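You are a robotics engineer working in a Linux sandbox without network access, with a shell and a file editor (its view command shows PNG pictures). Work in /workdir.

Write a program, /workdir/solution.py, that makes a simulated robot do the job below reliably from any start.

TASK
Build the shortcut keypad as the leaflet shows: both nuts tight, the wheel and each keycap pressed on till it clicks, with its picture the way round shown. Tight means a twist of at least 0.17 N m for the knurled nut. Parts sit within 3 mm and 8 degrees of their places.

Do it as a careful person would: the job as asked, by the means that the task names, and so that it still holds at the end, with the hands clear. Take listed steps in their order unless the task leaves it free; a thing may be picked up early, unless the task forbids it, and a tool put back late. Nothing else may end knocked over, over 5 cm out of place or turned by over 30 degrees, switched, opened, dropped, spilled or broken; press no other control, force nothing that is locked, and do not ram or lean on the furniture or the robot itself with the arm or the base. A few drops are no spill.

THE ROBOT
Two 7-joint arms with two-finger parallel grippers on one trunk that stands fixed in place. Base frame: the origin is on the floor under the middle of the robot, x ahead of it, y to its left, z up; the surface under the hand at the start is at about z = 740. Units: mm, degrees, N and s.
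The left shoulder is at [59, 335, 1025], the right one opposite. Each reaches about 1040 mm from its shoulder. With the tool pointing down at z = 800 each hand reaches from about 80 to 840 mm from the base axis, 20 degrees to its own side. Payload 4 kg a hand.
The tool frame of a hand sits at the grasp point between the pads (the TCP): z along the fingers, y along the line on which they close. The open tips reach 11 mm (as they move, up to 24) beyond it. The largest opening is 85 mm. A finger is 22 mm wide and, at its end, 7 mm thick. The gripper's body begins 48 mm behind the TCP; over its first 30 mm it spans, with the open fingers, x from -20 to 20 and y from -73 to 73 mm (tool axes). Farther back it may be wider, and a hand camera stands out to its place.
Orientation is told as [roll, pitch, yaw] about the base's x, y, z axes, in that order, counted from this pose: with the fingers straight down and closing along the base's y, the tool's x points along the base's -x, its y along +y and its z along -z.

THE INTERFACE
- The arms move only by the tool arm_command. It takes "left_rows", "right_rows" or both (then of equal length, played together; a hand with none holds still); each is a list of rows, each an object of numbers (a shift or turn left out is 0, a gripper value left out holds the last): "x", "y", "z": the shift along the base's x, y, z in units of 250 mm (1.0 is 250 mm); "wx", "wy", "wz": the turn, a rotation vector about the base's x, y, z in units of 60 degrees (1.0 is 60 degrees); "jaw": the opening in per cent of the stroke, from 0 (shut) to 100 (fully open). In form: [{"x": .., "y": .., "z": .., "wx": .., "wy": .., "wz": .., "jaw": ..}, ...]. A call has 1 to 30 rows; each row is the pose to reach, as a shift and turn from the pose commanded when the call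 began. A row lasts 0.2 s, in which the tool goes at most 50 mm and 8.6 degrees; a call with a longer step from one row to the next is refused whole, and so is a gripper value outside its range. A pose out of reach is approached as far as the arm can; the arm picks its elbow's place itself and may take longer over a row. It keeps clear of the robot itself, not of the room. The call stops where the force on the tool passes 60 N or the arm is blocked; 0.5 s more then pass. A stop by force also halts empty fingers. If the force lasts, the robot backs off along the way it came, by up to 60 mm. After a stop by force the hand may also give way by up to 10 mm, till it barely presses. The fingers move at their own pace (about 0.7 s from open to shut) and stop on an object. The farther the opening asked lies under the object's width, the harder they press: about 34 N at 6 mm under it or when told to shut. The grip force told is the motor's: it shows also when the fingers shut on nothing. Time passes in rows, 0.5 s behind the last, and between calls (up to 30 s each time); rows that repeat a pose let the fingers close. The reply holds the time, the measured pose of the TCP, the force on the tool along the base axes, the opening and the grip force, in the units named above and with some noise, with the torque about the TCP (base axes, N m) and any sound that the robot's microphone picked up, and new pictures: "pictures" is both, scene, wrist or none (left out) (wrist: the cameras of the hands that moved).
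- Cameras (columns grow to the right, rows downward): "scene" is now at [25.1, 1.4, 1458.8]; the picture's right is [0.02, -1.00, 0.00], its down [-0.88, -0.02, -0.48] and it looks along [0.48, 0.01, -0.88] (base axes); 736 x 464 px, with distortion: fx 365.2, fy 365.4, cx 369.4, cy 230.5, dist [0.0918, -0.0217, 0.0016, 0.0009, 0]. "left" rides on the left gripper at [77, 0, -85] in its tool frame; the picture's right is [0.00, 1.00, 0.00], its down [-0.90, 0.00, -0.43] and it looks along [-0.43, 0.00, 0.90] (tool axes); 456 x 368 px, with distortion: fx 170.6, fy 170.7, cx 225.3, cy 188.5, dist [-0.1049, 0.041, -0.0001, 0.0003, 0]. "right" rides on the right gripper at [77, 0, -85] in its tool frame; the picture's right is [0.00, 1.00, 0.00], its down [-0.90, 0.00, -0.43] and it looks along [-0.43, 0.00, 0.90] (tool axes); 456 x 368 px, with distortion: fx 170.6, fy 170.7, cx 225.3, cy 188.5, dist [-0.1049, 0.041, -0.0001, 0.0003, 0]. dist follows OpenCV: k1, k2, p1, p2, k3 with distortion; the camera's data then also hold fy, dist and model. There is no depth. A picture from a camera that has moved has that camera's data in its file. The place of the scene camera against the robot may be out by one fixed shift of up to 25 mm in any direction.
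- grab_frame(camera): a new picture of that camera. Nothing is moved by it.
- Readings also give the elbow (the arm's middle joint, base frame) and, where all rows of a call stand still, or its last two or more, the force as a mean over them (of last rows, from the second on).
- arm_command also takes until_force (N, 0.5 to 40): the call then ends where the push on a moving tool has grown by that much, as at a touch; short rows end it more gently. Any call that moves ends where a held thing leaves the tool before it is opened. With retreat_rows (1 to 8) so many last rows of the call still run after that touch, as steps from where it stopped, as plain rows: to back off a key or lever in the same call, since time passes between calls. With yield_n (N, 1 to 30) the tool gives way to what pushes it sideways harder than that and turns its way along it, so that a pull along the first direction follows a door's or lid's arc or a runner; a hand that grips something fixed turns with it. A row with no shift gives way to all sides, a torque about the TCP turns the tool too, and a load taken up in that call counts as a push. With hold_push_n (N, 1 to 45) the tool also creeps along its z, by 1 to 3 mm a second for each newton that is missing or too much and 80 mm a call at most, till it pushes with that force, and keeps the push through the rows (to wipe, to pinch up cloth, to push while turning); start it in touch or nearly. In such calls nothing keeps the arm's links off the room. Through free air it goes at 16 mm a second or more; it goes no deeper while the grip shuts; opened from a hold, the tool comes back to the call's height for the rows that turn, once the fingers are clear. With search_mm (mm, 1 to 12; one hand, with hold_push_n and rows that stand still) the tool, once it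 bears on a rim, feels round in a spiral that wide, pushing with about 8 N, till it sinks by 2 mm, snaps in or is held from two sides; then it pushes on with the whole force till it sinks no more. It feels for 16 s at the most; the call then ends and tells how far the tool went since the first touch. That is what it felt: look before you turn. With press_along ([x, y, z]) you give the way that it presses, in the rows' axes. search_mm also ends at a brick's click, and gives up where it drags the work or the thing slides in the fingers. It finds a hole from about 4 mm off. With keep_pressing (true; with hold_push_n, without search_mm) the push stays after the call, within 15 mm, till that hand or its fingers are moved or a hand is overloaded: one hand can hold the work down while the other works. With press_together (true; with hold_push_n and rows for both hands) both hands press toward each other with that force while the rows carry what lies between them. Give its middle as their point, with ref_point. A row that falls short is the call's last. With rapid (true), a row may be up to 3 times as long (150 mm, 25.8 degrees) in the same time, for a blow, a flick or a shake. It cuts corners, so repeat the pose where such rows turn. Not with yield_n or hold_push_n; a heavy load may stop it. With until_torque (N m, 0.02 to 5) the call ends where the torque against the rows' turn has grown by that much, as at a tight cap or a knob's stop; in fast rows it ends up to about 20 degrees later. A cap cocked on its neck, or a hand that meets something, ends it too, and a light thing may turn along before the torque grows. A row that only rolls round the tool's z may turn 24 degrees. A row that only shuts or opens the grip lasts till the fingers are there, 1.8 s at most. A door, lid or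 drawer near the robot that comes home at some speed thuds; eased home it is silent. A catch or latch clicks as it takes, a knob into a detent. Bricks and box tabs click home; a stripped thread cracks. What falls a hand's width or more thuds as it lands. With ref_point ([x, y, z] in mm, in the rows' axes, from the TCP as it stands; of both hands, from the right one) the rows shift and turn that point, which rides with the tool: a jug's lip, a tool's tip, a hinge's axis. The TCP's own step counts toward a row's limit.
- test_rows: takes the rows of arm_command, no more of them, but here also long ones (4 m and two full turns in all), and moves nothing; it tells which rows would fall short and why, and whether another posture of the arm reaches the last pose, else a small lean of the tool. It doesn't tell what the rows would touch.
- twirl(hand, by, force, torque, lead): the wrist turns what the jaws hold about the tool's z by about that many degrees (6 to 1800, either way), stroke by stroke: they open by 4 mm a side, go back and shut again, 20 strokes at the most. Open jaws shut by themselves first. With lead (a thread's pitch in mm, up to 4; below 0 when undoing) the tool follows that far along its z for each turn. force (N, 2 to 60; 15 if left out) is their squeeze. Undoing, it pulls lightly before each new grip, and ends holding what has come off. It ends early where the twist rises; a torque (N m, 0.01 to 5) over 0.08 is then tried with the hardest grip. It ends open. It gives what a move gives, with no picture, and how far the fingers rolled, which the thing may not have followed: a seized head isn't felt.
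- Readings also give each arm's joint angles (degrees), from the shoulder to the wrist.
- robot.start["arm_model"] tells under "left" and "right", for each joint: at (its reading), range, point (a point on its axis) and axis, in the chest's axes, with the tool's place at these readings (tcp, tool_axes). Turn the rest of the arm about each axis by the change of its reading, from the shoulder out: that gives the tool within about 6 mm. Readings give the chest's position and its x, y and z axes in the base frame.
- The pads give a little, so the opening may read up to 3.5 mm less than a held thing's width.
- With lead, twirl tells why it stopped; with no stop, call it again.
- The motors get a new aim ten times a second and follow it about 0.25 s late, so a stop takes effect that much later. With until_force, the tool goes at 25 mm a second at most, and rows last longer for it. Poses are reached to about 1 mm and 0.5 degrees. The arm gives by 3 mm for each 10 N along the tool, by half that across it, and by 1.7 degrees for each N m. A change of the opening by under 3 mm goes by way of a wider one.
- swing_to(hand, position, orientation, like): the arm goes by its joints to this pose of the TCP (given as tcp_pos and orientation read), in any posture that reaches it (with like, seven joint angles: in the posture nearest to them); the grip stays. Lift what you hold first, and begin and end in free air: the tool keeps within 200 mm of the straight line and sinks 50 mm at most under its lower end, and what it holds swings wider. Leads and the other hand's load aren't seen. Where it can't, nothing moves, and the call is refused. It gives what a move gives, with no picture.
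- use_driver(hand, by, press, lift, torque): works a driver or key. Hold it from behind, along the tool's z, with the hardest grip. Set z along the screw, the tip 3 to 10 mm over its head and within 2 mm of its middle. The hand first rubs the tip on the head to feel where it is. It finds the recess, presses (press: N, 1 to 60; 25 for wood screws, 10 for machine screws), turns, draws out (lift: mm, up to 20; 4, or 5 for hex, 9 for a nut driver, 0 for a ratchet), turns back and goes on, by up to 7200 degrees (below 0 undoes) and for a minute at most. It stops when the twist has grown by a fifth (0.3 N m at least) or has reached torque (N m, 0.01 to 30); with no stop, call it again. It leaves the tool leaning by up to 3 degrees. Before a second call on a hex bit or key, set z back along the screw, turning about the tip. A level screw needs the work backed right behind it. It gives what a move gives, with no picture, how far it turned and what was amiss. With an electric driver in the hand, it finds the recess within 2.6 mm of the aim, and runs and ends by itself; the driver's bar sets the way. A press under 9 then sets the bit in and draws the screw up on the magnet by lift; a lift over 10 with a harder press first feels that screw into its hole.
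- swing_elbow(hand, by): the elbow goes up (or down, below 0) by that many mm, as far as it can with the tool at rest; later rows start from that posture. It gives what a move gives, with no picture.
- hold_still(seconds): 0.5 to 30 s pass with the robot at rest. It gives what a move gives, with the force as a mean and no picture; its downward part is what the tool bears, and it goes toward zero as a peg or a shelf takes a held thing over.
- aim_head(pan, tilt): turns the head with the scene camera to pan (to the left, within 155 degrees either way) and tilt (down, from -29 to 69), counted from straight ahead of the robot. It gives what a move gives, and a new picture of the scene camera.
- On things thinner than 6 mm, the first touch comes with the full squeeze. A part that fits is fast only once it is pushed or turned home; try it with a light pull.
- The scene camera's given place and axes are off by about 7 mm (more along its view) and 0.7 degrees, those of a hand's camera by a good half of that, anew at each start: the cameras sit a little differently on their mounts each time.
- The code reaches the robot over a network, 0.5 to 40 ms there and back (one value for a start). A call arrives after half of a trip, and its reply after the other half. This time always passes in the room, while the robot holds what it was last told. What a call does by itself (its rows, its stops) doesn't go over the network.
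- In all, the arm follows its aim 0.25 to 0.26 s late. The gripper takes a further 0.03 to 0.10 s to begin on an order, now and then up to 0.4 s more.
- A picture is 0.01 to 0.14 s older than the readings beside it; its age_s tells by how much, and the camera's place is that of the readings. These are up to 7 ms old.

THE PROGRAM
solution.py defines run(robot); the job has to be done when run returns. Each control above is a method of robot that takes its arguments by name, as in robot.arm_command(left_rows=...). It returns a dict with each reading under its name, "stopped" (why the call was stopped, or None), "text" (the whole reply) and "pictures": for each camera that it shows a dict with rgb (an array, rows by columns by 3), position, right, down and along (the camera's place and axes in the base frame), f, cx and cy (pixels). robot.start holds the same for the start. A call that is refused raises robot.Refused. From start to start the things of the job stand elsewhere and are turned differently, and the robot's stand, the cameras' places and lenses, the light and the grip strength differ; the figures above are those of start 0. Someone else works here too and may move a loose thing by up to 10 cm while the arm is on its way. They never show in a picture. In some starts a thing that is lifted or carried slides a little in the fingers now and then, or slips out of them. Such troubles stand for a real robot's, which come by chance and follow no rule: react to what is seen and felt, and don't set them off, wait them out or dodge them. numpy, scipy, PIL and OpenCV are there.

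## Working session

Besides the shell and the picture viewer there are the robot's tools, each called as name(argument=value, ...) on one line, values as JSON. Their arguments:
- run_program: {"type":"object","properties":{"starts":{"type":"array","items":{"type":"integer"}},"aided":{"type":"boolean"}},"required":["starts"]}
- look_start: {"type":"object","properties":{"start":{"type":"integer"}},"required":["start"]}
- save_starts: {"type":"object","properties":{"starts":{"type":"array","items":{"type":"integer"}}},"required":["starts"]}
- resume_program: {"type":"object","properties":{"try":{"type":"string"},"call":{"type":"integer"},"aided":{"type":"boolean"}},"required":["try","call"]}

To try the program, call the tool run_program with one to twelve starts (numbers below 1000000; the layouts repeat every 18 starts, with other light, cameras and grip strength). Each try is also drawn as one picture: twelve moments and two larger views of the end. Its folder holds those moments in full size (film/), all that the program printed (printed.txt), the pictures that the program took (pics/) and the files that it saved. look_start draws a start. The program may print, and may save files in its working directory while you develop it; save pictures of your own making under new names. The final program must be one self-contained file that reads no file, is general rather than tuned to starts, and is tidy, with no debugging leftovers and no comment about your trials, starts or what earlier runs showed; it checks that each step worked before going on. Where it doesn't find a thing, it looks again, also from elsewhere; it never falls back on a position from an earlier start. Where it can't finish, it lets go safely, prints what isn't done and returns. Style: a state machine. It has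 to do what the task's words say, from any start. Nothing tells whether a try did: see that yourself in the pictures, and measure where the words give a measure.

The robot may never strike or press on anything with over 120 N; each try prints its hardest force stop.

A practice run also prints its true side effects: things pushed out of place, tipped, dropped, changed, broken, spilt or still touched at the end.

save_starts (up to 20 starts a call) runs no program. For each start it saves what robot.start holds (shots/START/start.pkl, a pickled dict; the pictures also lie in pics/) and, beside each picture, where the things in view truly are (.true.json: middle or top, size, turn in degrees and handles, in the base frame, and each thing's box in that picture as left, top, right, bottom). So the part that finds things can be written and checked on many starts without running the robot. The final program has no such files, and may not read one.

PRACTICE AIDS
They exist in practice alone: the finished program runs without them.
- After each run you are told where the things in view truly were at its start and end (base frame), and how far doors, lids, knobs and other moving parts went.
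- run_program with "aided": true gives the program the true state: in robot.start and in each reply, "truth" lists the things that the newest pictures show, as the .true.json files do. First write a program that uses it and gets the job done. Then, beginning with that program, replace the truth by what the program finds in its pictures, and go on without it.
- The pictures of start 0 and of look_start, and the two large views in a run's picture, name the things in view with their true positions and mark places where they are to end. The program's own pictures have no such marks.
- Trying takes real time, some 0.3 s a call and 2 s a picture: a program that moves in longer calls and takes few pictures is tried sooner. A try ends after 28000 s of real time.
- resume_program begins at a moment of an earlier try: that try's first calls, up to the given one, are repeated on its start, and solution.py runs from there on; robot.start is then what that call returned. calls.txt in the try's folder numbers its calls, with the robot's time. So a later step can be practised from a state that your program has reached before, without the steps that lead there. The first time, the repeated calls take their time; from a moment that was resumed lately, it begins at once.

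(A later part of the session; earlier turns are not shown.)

```bash
cd /workdir; sed -n 1060,1400p solution.py
```

```text
    def tour(self, hand, part):
        """Poses that show a long part to a hand from all sides."""
        balls, poses = hand_balls(85), []
        for wound, side, height in ((-150, 50, 95), (-65, -50, 150), (20, 50, 150), (100, -50, 95)):
            middle = frame(*part[:2, 3], 0, hand.neutral(part[:2, 3]) + wound * hand.sign)
            options = [middle @ frame(x, y, z) for z, x, y in
                       product((height, height + 50), (40, 10, 80), (side, -side, 0))]
            poses += [pose for pose in options if self.strain(hand, pose, balls) < np.inf
                      and gap(pose, balls, self.tall) > 45][:1]
        return poses

    def goal(self, hand, kind, turn, place):
        """(cost, yaw): the best way round to put a held part on its place."""
        if kind in CAPS and turn % 180:
            return None
        step = 30 if kind is NUT else 360 if kind in CAPS or kind is PLATE else 180
        first, balls = 0 if kind.period else -turn, loaded(kind)
        return cheapest((self.strain(hand, place @ frame(yaw=yaw) @ hold(kind, turn), balls), yaw)
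                        for yaw in range(first, first + 360, step))

    def neighbours(self, kind, pose):
        """The solids around a part, the loose ones shifted by the survey's error at the part."""
        parts, spots = self.scene.parts, [spot for spot, _ in self.scene.spots]
        own = parts.get(kind, min(spots, key=lambda spot: apart(spot, pose), default=pose))
        shift = frame(*(pose - own)[:2, 3]) if apart(own, pose) < 24 else np.eye(4)
        solids = [(there if other.grip is CASE.grip else shift @ there, other.blocks)
                  for other, there in parts.items() if other is not kind]
        return solids + [(shift @ spot, [block(0, 0, 14, 14, 0, 16)])
                         for spot in spots if apart(spot, pose) > 24]

    def grip(self, kind, pose, place, tried=(), hands=None):
        """(cost, hand, grip): the best way to take a part that is to go to a place, if any.

        Grasps that put the fingers where they have been before are avoided."""
        around, options = self.neighbours(kind, pose), []
        turns = range(0, 360, 90 if kind in CAPS else 180 if kind.period else 30)
        leans = (0, STOOPS[0]) if kind.long else (0, *STOOPS)
        grips = [Grip(turn, lean) for turn, lean in product(turns, leans)]
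        grips += [Grip(turn, 0, -x if turn else x) for turn, x in product(turns, kind.shifts)]
        across = () if kind.long else (90, 270) if kind.blocks else range(0, 360, 15)
        grips += [Grip(turn, 0, shift) for turn, shift in product(across, (-7, 7))]
        for hand, grip in product(hands or self.hands, grips + [Grip(0, TIP[0])] * kind.toppled):
            grasp, above = pose @ hold(kind, *grip), hover(kind, pose, grip)
            balls = hand_balls(opening_for(kind, grip))
            cost = DETOUR + grip.lean / 5 + abs(grip.shift) / 40 if grip.lean != TIP[0] else 0
            if cost == DETOUR and place is not None:
                cost = min(cost, (self.goal(hand, kind, grip.turn, place) or [DETOUR])[0])
            cost += max(self.strain(hand, grasp, balls), self.strain(hand, above, balls))
            cost += max(8 - gap(grasp, balls, around), 0) * 0.8
            cost += sum(4 - yaw / 360 for other, yaw in product(tried, (0, 180))
                        if agree(grasp, other @ frame(yaw=yaw), 15, 40))
            cost += (apart(grasp, hand.pose) + hand.winding(grasp)) / 400
            options.append((cost, hand, grip))
        return cheapest(options)

    def stroke(self, hand, pose):
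        """The widest clear sweep of the wrist about a pose at its neutral yaw: (from, to)."""
        angles = np.arange(-155, 101, 15) * hand.sign
        balls = loaded(NUT)
        clear = np.array([gap(pose @ frame(yaw=angle), balls, self.tall) for angle in angles])
        runs = label(clear >= min(30, np.median(clear)))[0]
        widest = angles[runs == 1 + np.bincount(runs)[1:].argmax()]
        return widest.max(), widest.min()

    def awkwardness(self, kind, pose):
        """The strain for both hands of working on a part that lies at a pose."""
        places = [KEYS[0], KEYS[4], (50, 17), (50, -17)] if kind.grip is CASE.grip else [(0, 0)]
        balls = hand_balls(30)
        return max(min(self.strain(hand, pose @ frame(*place) @ hold(kind, turn), balls)
                       for turn in (0, 180))
                   for hand, place in product(self.hands, places))

    def free_places(self, kind):
        """Poses on the bare table where both hands can work on a part, the handiest first."""
        scene, room = self.scene, self.scene.room
        outline = box_rim(0, 0, *kind.size[:2], 0)[::3, :3]
        middles = scene.points[::8, ::8][room[::8, ::8] > kind.size[1] / 2 + 12]
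        spots = np.array([spot[:3, 3] for spot, _ in scene.spots] + [(0, 0, 0)])
        options = []
        for middle, yaw in product(middles[np.abs(middles[:, 1]) < 200], range(0, 180, 30)):
            pose = frame(*middle, yaw)
            rim = moved(pose, outline)
            free = min(scene.value(room, rim).min(), norm(rim[:, None] - spots, axis=2).min() - 14)
            if free > 12:
                options.append((norm(middle[:2] - [430, 0]) / 12 - min(free, 30), pose))
        options.sort(key=lambda option: option[0])
        return (pose for _, pose in options if self.awkwardness(kind, pose) < 0.5)


# ---------------------------------------------------------------- the state machine

PATIENCE = 400      # states that one step may take; a setback counts for twenty
TWISTS = (0.19, 0.2, 0.22, 0.25)    # N m put on a nut in turn, as far as the fingers hold


class Build:
    """Each state is a method that returns the next state."""

    def __init__(self, robot):
        self.robot = robot
        self.hands = [Hand(robot, "left"), Hand(robot, "right")]
        self.hand = self.hands[0]
        self.planner = Planner(self.hands)
        self.head_shift = np.eye(4)     # corrects the place told for the head camera
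        self.landmark = None            # a part that a hand has just measured, for that correction
        self.fitted = []                # the steps that are finished
        self.step = STEPS[0]            # the one in hand
        self.patience = PATIENCE
        self.model = keypad_after([])   # the keypad as it looks now
        self.keypad = None              # and its pose
        self.kind = None                # the part being handled
        self.leads = []                 # places to look for it
        self.pose = None                # where it lies
        self.home = None                # where it last lay flat on the table
        self.mishap = None              # where the hand was when it last lost or missed the part
        self.familiar = []              # the spots that were on the table before that
        self.tried = []                 # the grasps and lookouts of this step
        self.duds = []                  # where the part was seen but was not to be had
        self.looks = 0                  # how often in a row the hand has aimed at it
        self.grip = Grip(0)             # how the hand takes it
        self.held = None                # its pose in the hand
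        self.yaw = 0                    # its yaw on the keypad
        self.misses = 0                 # how often it did not go in
        self.on_stud = False            # whether a nut may be on its stud
        self.rolled = 0.0               # how far a nut has been run down

    def run(self):
        state = self.survey
        while state and self.patience > 0:
            self.patience -= 1
            try:
                state = state()
            except (Setback, self.robot.Refused) as trouble:
                print(f"setback: {trouble}")
                self.patience -= 20
                state = self.recover
        self.finish()

    # ---- helpers

    def open_steps(self):
        return [step for step in STEPS if step not in self.fitted]

    def place(self):
        """The pose that the part is to have; None if it is only to be moved or righted."""
        if self.kind is not self.step[0]:
            return None
        return self.keypad @ frame(*self.step[1], self.kind.seat)

    def travel(self, goal, jaw=None, hand=None):
        hand = hand or self.hand
        if hand.aim[2] < min(TRAVEL, goal[2, 3]) - 6:
            hand.to_height(min(TRAVEL, goal[2, 3]))
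        if tilt(hand.pose) > 2:
            hand.move(level(hand.pose, hand.aim[2]))
        balls = loaded(self.kind) if hand.gripping else hand_balls(max(hand.opening, jaw or 0))
        hand.follow(self.planner.route(hand, goal, balls), jaw)

    def haul(self, goal):
        stations = self.planner.haul(self.hand, self.kind, self.held, goal, self.keypad)
        self.hand.to_height(stations[0, 2], pace=8)
        self.hand.follow(stations)

    def park(self, but=None, clear_of=np.eye(4)):
        """Takes the hands out of the way, farther ahead if the other one is to reach across."""
        for hand in self.hands:
            if hand.contorted and hand is not but:
                hand.unwind()
            rest = hand.rest if apart(hand.rest, clear_of) > 215 else frame(140) @ hand.rest
            if hand is not but and norm(hand.aim - rest[:3, 3]) > 20:
                self.travel(rest, hand=hand)

    def look_for_part(self, around):
        """Looks where the part lies, and after a mishap also how; tells whether it is seen."""
        view = self.hand.look()
        kind = self.step[0] if self.kind.toppled else self.kind
        view.screens += self.planner.scene.leaflet
        view.screens += [(dud @ frame(z=9), kind.bulk(9)) for dud in self.duds
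                         if sum(apart(dud, other) < 15 for other in self.duds) > 3]
        if kind is not self.model:
            spare = 0 if kind.blocks else 6     # hides the small parts that are on the keypad
            view.screens.append((self.keypad @ frame(z=spare), self.model.blocks))
        if kind is not self.model and self.mishap is not None:
            seen, self.pose = find_fallen(view, kind, around, self.keypad)
            self.kind = seen or kind
        else:
            self.pose = None if kind.long else find(view, kind, around, 30)
            self.pose = find(view, kind, around, 110) if self.pose is None else self.pose
        return self.pose is not None

    def look_at_keypad(self, model):
        """Gives views of the keypad from one side after another, and measures it in each."""
        hand = self.hand
        spot = moved(self.keypad, [self.step[1][0] / 3, 0, TRAVEL])
        poses = [frame(*spot, heading(hand.pose) + turn) @ frame(ahead)
                 for ahead, turn in product((45, 0), (0, 45, -45, 90, -90, 180))]
        poses.sort(key=lambda pose: max(self.planner.strain(hand, pose, hand_balls(70)), 2))
        for pose in poses[:3]:
            self.travel(pose, 70)
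            view = hand.look()
            seen = find(view, model, self.keypad, 110, 24)
            if seen is not None:
                self.keypad = seen
                yield view

    def reach_down(self, grasp):
        """Brings the open fingers to both sides of a part, gently at the end."""
        hand = self.hand
        hand.move(grasp @ frame(z=50))
        for lift, pace in ((5, 25), (0, 1.5), (0, 1)):
            if not hand.stopped and hand.pose[2, 3] > grasp[2, 3] + 1.2:
                hand.move(grasp @ frame(z=lift), pace, until_force=3)
        if hand.pose[2, 3] > grasp[2, 3] + 3:
            raise Setback(f"the fingers met something on their way to the {self.kind.name}")

    def lower(self, pose, height, pace=25, force=3):
        """Lowers the held part over a pose until it bears; gives the height that it has reached."""
        hand = self.hand
        goal = level(pose, height) @ inv(self.held)
        if norm(goal[:2, 3] - hand.aim[:2]) > 1.5 or norm(turn_between(hand.pose, goal)) > 1.5:
            hand.move(frame(z=hand.aim[2] - goal[2, 3]) @ goal)
        hand.move(goal, pace, until_force=force)
        return self.height()

    def height(self):
        return (self.hand.pose @ self.held)[2, 3]

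    def has_part(self):
        leeway = 6 * askew(self.kind, self.grip)
        excess = self.hand.opening - breadth(self.kind, self.grip.turn)
        return self.hand.gripping and -4.5 - leeway < excess < 2 + leeway

    def on_stem(self):
        """Whether the part is a keycap or the wheel, and lies on its place already."""
        sway = 8 if self.kind.period else 360
        return self.kind in (*CAPS, WHEEL) and agree(self.pose, self.place(), 3, sway)

    def holds_fast(self):
        """Tries by a light pull whether the held part has gone home on the keypad."""
        hand = self.hand
        hand.stay(6, hold_push_n=1)
        for _ in range(6):
            hand.play([(0, 0, 0.4, 0, 0, 0)] * 6)
            if hand.mean_push < -1:
                return True
        return False

    def let_go(self):
        hand = self.hand
        if hand.push > 4:
            hand.stay(int(hand.push / 4), hold_push_n=3)
        if hand.gripping:
            hand.stay(jaw=hand.opening + SLACK)

    def set_down(self, pose):
        self.haul(pose @ inv(self.held))
        self.lower(pose, 8)
        self.lower(pose, -3, pace=1.5)
        self.let_go()

    # ---- states: finding

    def survey(self):
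        """Looks over the table with the hands out of the way."""
        self.park()
        pan = (0, 12, -12)[(PATIENCE - self.patience) // 20 % 3]
        picture = self.robot.aim_head(pan=pan, tilt=55)["pictures"]["scene"]
        loose = dict.fromkeys(kind for kind, _ in self.open_steps() if kind.blocks)
        scene = Survey(View(picture, self.head_shift @ camera_pose(picture)),
                       {self.model: self.keypad, **loose})
        if self.landmark and self.landmark[0] in scene.parts:
            (kind, pose), self.landmark = self.landmark, None
            self.head_shift = frame(*(pose - scene.parts[kind])[:2, 3]) @ self.head_shift
            return self.survey
        if self.planner.scene:
            scene.spots += [spot for spot in self.planner.scene.spots
                            if scene.value(scene.margin, spot[0][:3, 3]) < 9]
        self.planner = Planner(self.hands, scene)
        if self.model not in scene.parts:
            raise Setback("the case is not seen")
        seen = scene.parts[self.model]
        if self.keypad is None or not agree(self.keypad, seen, 15, 4):
            self.keypad = seen
        scene.parts[self.model] = self.keypad
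        return self.choose

    def choose(self):
        """Takes up the next step, or first moves a keypad that the hands can hardly reach."""
        scene = self.planner.scene
        self.step = self.open_steps()[0]
        self.kind = self.step[0]
        if (self.planner.awkwardness(self.model, self.keypad) > DETOUR
                and next(self.planner.free_places(self.model), None) is not None):
            self.kind = self.model
        if self.mishap is None:
            self.familiar = [spot for spot, _ in scene.spots]
        spots = sorted(scene.spots if self.kind.tint else [],
                       key=lambda spot: (any(apart(spot[0], old) < 8 for old in self.familiar),
                                         norm((spot[1] - self.kind.tint) * [0.4, 1, 1])))
        sweep = [frame(*point) for point in scene.points[30::70, ::70][scene.table[30::70, ::70]]]
        sweep.sort(key=lambda spot: apart(spot, self.keypad))
        self.leads = [spot for spot, _ in spots[:6]] + sweep
        if self.mishap is not None:
            self.leads.insert(0, self.mishap)
        self.pose, self.looks = scene.parts.get(self.kind), 0
        return self.search if self.pose is None else self.aim

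    def calibrate(self):
        """Learns how the hand's camera sits by looking at one long part from all sides."""
        hand, parts = self.hand, self.planner.scene.parts
        for kind in (kind for kind in (PLATE, self.model, BOARD) if kind in parts):
            tour, sightings = self.planner.tour(hand, parts[kind]), []
            for pose in tour if len(tour) > 2 else []:
                self.travel(pose, 85)
                view = hand.look()
                seen = find(view, kind, parts[kind], 50, 20, (*FLAT, "z"), (-7, 0, 7))
                sightings += [] if seen is None else [(view, seen)]
            if len(sightings) > 2:
                correction, pose, support = mount_correction(sightings, kind)
                if support > 0.45:
                    hand.mount, hand.calibrated = hand.mount @ correction, True
                    self.landmark = kind, pose
                    return self.survey
        raise Setback(f"the pictures of the {hand.side} hand do not agree")

    def search(self):
        """Looks for the part from close by, at one likely place after another."""
        if not self.leads:
            self.duds = []
            raise Setback(f"the {self.kind.name} is not found")
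        lead = self.leads.pop(0)
        viewpoint = self.planner.viewpoint(lead)
        if viewpoint is None:
            return self.search
        _, self.hand, pose = viewpoint
        self.park(but=self.hand, clear_of=pose)
        if not self.hand.calibrated:
            return self.calibrate
        self.travel(pose if self.mishap is None else frame(z=25) @ pose, 70)
        return self.aim if self.look_for_part(lead) else self.search
```

```bash
cd /workdir; sed -n 1400,1700p solution.py
```

```text
        return self.aim if self.look_for_part(lead) else self.search

    def aim(self):
        """Hovers over the part until two looks agree on where it lies."""
        kind, before = self.kind, self.pose
        way = self.planner.grip(kind, before, self.place(), self.tried)
        if way is None:
            self.duds += [before] * 2
            raise Setback(f"the {kind.name} is out of reach")
        _, self.hand, self.grip = way
        self.park(but=self.hand, clear_of=before)
        if not self.hand.calibrated:
            return self.calibrate
        self.travel(hover(kind, before, self.grip), opening_for(kind, self.grip))
        self.looks += 1
        if self.looks < 6 and self.look_for_part(before):
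            return self.grasp if self.kind is kind and agree(before, self.pose, 3, 8) else self.aim
        if kind.toppled and apart(before, self.mishap) < 70:
            self.kind, self.pose = kind, before     # a faint outline may show from one side only
            return self.grasp
        self.tried.append(before @ hold(kind, *self.grip))
        self.duds.append(before)
        self.looks = 0
        return self.search

    # ---- states: handling

    def grasp(self):
        """Takes the part, and feels by its width that it has."""
        hand, kind, grip = self.hand, self.kind, self.grip
        if kind.shifts and sum(agree(self.pose, dud, 8, 8) for dud in self.duds) > 1:
            return self.drag
        above, grasp = hand.pose, self.pose @ hold(kind, *grip)
        self.tried.append(grasp)
        self.duds.append(self.pose)
        self.mishap = None
        self.reach_down(grasp)
        hand.stay(jaw=0)
        if not self.has_part():
            hand.stay(jaw=max(hand.opening, kind.grip[1]) + SLACK)
            raise Setback(f"the fingers did not close on the {kind.name}")
        self.duds, self.misses = [], 0
        # The fingers centre and square the part, but leave it where it is along them.
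        self.held = inv(grasp) @ self.pose
        self.held[:3, 3] = moved(inv(hand.pose), self.pose[:3, 3]) * [1, 0, 1]
        if lies_flat(self.pose):
            self.home = self.pose
        elif self.on_stem():
            hand.clicked = False
            return self.press
        if grip.lean in STOOPS:
            hand.to_height(above[2, 3], pace=8)
            hand.move(above)
        elif grip.lean or not lies_flat(self.pose):
            hand.to_height(hand.aim[2] + LOW, pace=6)
            hand.move(level(hand.pose, hand.aim[2]))
        return self.set_aside if grip.lean or grip.shift or self.place() is None else self.carry

    def drag(self):
        """Slides a part that the fingers cannot get round away from the keypad, by its top."""
        hand, (x, _, z) = self.hand, moved(inv(self.keypad), self.pose[:3, 3])
        away = self.pose[:3, 3] - moved(self.keypad, [np.clip(x, -66, 66), 0, z])
        away *= 40 / (norm(away) + 0.01)
        hand.stay(jaw=2)
        hand.to_height(overhang(2), pace=2.5, until_force=3)
        hand.move(frame(*away) @ hand.pose, pace=3, hold_push_n=4)
        self.mishap, self.duds = frame(*away) @ self.pose, []
        self.patience -= 20
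        return self.survey

    def set_aside(self):
        """Puts the part where both hands can work on it, a toppled one on its next face."""
        kind, planner = self.kind, self.planner
        held, balls, around = self.held, loaded(kind), planner.neighbours(kind, self.pose)
        if self.grip.lean == TIP[0]:
            length, _, height = kind.size
            held = held @ frame(z=height / 2, pitch=TIP[0] - TIP[1]) @ frame(z=-length / 2)
        for place in planner.free_places(kind):
            for pose in (place, place @ frame(yaw=180)):
                goal = pose @ inv(held)
                if planner.strain(self.hand, goal, balls) < 0.5 and gap(goal, balls, around) > 5:
                    self.held, self.home = held, pose
                    self.set_down(pose)
                    if kind is self.model:
                        self.keypad = pose
                    else:
                        self.mishap = pose
                    return self.survey
        raise Setback(f"there is no room to set the {kind.name} aside")

    def carry(self):
        """Brings the part beside the keypad, and sees from there how the keypad lies now."""
        hand, kind, planner = self.hand, self.kind, self.planner
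        goal = planner.goal(hand, kind, self.grip.turn, self.place())
        if goal is None:
            return self.set_aside
        self.yaw = goal[1]
        over = level(self.place() @ frame(yaw=self.yaw), HIGH) @ inv(self.held)
        approach = planner.approach(hand, kind, over, self.keypad, self.tried)
        if approach is None:
            return self.set_aside
        _, lookout, brink = approach
        self.tried.append(lookout)
        self.haul(lookout)
        hand.move(lookout)
        view = hand.look()
        view.screens.append((hand.pose @ self.held, kind.blocks or kind.bulk(1)))
        before, seen = self.keypad, find(view, self.model, self.keypad, 110, 24)
        if seen is None:
            raise Setback("the keypad is not where it was")
        self.keypad = level((before + seen) / 2, 0) if agree(before, seen, 1.5, 0.8) else seen
        if not agree(before, seen, 10, 8):
            return self.carry
        self.travel(brink)
        return self.insert

    def insert(self):
        """Feels the part into its frame, over its studs or onto its stem."""
        hand, kind = self.hand, self.kind
        place = self.place() @ frame(yaw=self.yaw)
        self.on_stud, hand.clicked = kind is NUT, False
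        self.lower(place, kind.entry + 6)
        self.lower(place, kind.entry - 3, pace=1, force=2)
        for radius in (1.8, 2.6):
            if self.height() > kind.entry - 1.3:
                hand.stir(radius, 4 if kind is WHEEL else 1.5)
        if self.height() > kind.entry - 1.3:
            return self.retry
        return self.start_nut if kind is NUT else self.lay_down if kind.blocks else self.press

    def retry(self):
        """Tries once more after a new look; after that the part may have slid in the fingers."""
        self.misses, self.on_stud = self.misses + 1, False
        if self.misses > 1:
            raise Setback(f"the {self.kind.name} does not go in")
        return self.carry

    def lay_down(self):
        """Lets the battery, the board or the plate down onto its seat."""
        hand, kind = self.hand, self.kind
        hand.to_height(kind.seat - 4 - self.held[2, 3], pace=2, until_force=3)
        if self.height() > kind.seat + 1:
            hand.stir(1, 4)
        if not -2.8 < self.height() - kind.seat < 1.3:
            return self.retry
        self.let_go()
        self.keypad = self.keypad @ frame(yaw=self.yaw)
        return self.check

    def press(self):
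        """Presses a keycap or the wheel on until it clicks."""
        hand = self.hand
        for force in (14, 16, 19, 22):
            if not hand.gripping:
                hand.stay(jaw=0)
            hand.stay(8, hold_push_n=force)
            if hand.clicked:
                self.let_go()
            if hand.clicked:
                return self.check
        if not (hand.gripping and self.holds_fast()):
            raise Setback(f"the {self.kind.name} does not click")
        self.let_go()
        return self.check

    def start_nut(self):
        """Pushes the nut down to where the thread begins."""
        self.hand.stay(8, hold_push_n=4)
        if self.height() < NUT.seat + 1.5:
            return self.retry
        self.pose, self.rolled = self.hand.pose @ self.held, 0.0
        return self.run_down

    def rejoin(self):
        """After a setback, goes back to the stud to feel whether the nut is on it."""
        hand, self.on_stud = self.hand, False
        if next(self.look_at_keypad(self.model), None) is None:
            raise Setback("the keypad is not where it was")
        self.pose, self.rolled = self.place() @ frame(z=5), 0.0
        way = self.planner.grip(NUT, self.pose, None, hands=[hand])
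        if way is None:
            raise Setback("the stud is out of reach")
        grasp = self.pose @ hold(NUT, way[2].turn)
        self.travel(level(grasp, TRAVEL + 20), NUT.grip[1] + SLACK)
        self.reach_down(grasp)
        return self.run_down

    def regrip_nut(self, spare=0):
        """Winds the wrist back, all but a spare angle, and grips anew; gives the stroke left."""
        hand = self.hand
        self.let_go()
        axis = frame(*self.pose[:3, 3], hand.neutral(self.pose[:2, 3]))
        first, last = self.planner.stroke(hand, axis @ hold(NUT, 0))
        first -= spare
        hand.roll(first - (hand.yaw - hand.neutral(hand.aim)), 23)
        hand.move(axis @ hold(NUT, first), pace=2)
        hand.stay(jaw=0)
        if not self.has_part():
            raise Setback("the nut is not between the fingers")
        self.on_stud = True
        return first - last

    def run_down(self):
        """One stroke on the nut. The hand pushes down, which keeps the case from turning along."""
        hand = self.hand
        stroke = self.regrip_nut()
        before = hand.pose[2, 3], hand.yaw
        hand.stay(2, hold_push_n=5)
        hand.roll(-stroke, 9, hold_push_n=5, until_torque=0.13)
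        self.pose[2, 3] = max(self.pose[2, 3] + hand.pose[2, 3] - before[0], NUT.seat)
        self.rolled += before[1] - hand.yaw
        if self.rolled > 3600:
            self.on_stud = False
            raise Setback("the nut turns without getting tight")
        return self.tighten if hand.stopped else self.run_down

    def tighten(self):
        """Turns the nut slowly until it bears one twist after another, each on other knurls."""
        hand, tight = self.hand, False
        for count, twist in enumerate(TWISTS):
            self.regrip_nut(7 * count)
            preload = []
            for _ in range(3):
                hand.stay(hold_push_n=5)
                preload.append(hand.twist)
            hand.roll(-24, 1, hold_push_n=5, until_torque=twist - min(float(np.mean(preload)), 0))
            tight |= "torque" in hand.stopped
        self.let_go()
        self.patience -= 20
        return self.feel_nut if tight else self.run_down

    def feel_nut(self):
        """Feels for the nut's top. One that has jammed above its seat is eased back."""
        hand = self.hand
        top = NUT.seat + NUT.size[2] + overhang(12)
        hand.to_height(top + 18)
        hand.stay(jaw=12)
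        hand.to_height(top - 4, pace=1.5, until_force=3)
        error = hand.pose[2, 3] - top
        hand.to_height(top + 18)
        if abs(error) < 2.5:
            return self.check
        hand.stay(jaw=NUT.grip[1] + SLACK)
        self.regrip_nut(60)
        hand.roll(60, 6, hold_push_n=5)
        raise Setback("the nut is not down on its seat")

    # ---- states: checking and ending

    def check(self):
        """Sees whether the new part sits on its place, and the earlier keycaps still do."""
        steps = [step for step in STEPS if step in self.fitted or step is self.step]
        unseen = [step for step in steps if step is self.step or step[0] in CAPS]
        for view in self.look_at_keypad(keypad_after(steps)):
            unseen = [step for step in unseen if not in_place(view, self.keypad, *step)]
            if not unseen:
                break
        self.fitted = [step for step in steps if step not in unseen]
        self.model = keypad_after(self.fitted)
        if unseen:
            raise Setback(f"the {unseen[0][0].name} is not seen on its place")
        self.patience, self.mishap, self.on_stud = PATIENCE, None, False
        self.tried, self.duds = [], []
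        return self.survey if self.open_steps() else None

    def free_hand(self):
        """A part goes back to where it lay, or else straight down; a nut stays on its stud."""
        hand, home = self.hand, self.home
        hand.stay(3)
        if self.has_part() and not self.on_stud and home is not None:
            self.home = None        # a way back that fails is not taken twice
            self.set_down(home)
            self.home = home
        elif hand.gripping and hand.opening > 1 and hand.push < 2:
            hand.to_height(overhang(hand.opening) + 1, pace=2, until_force=2)
        self.let_go()

    def recover(self):
        if self.mishap is None:     # turned, so that a toppled part is next tried crosswise
            self.mishap = level(self.hand.pose, 0) @ frame(yaw=90)
        self.free_hand()
        return self.rejoin if self.on_stud else self.survey

    def finish(self):
        try:
            self.free_hand()
            self.park()
        except (Setback, self.robot.Refused) as trouble:
            print(f"the hands could not be cleared: {trouble}")
        missing = [kind.name for kind, _ in self.open_steps()]
        print("not done: " + ", ".join(missing) if missing else "the keypad is built")


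def run(robot):
    Build(robot).run()
```

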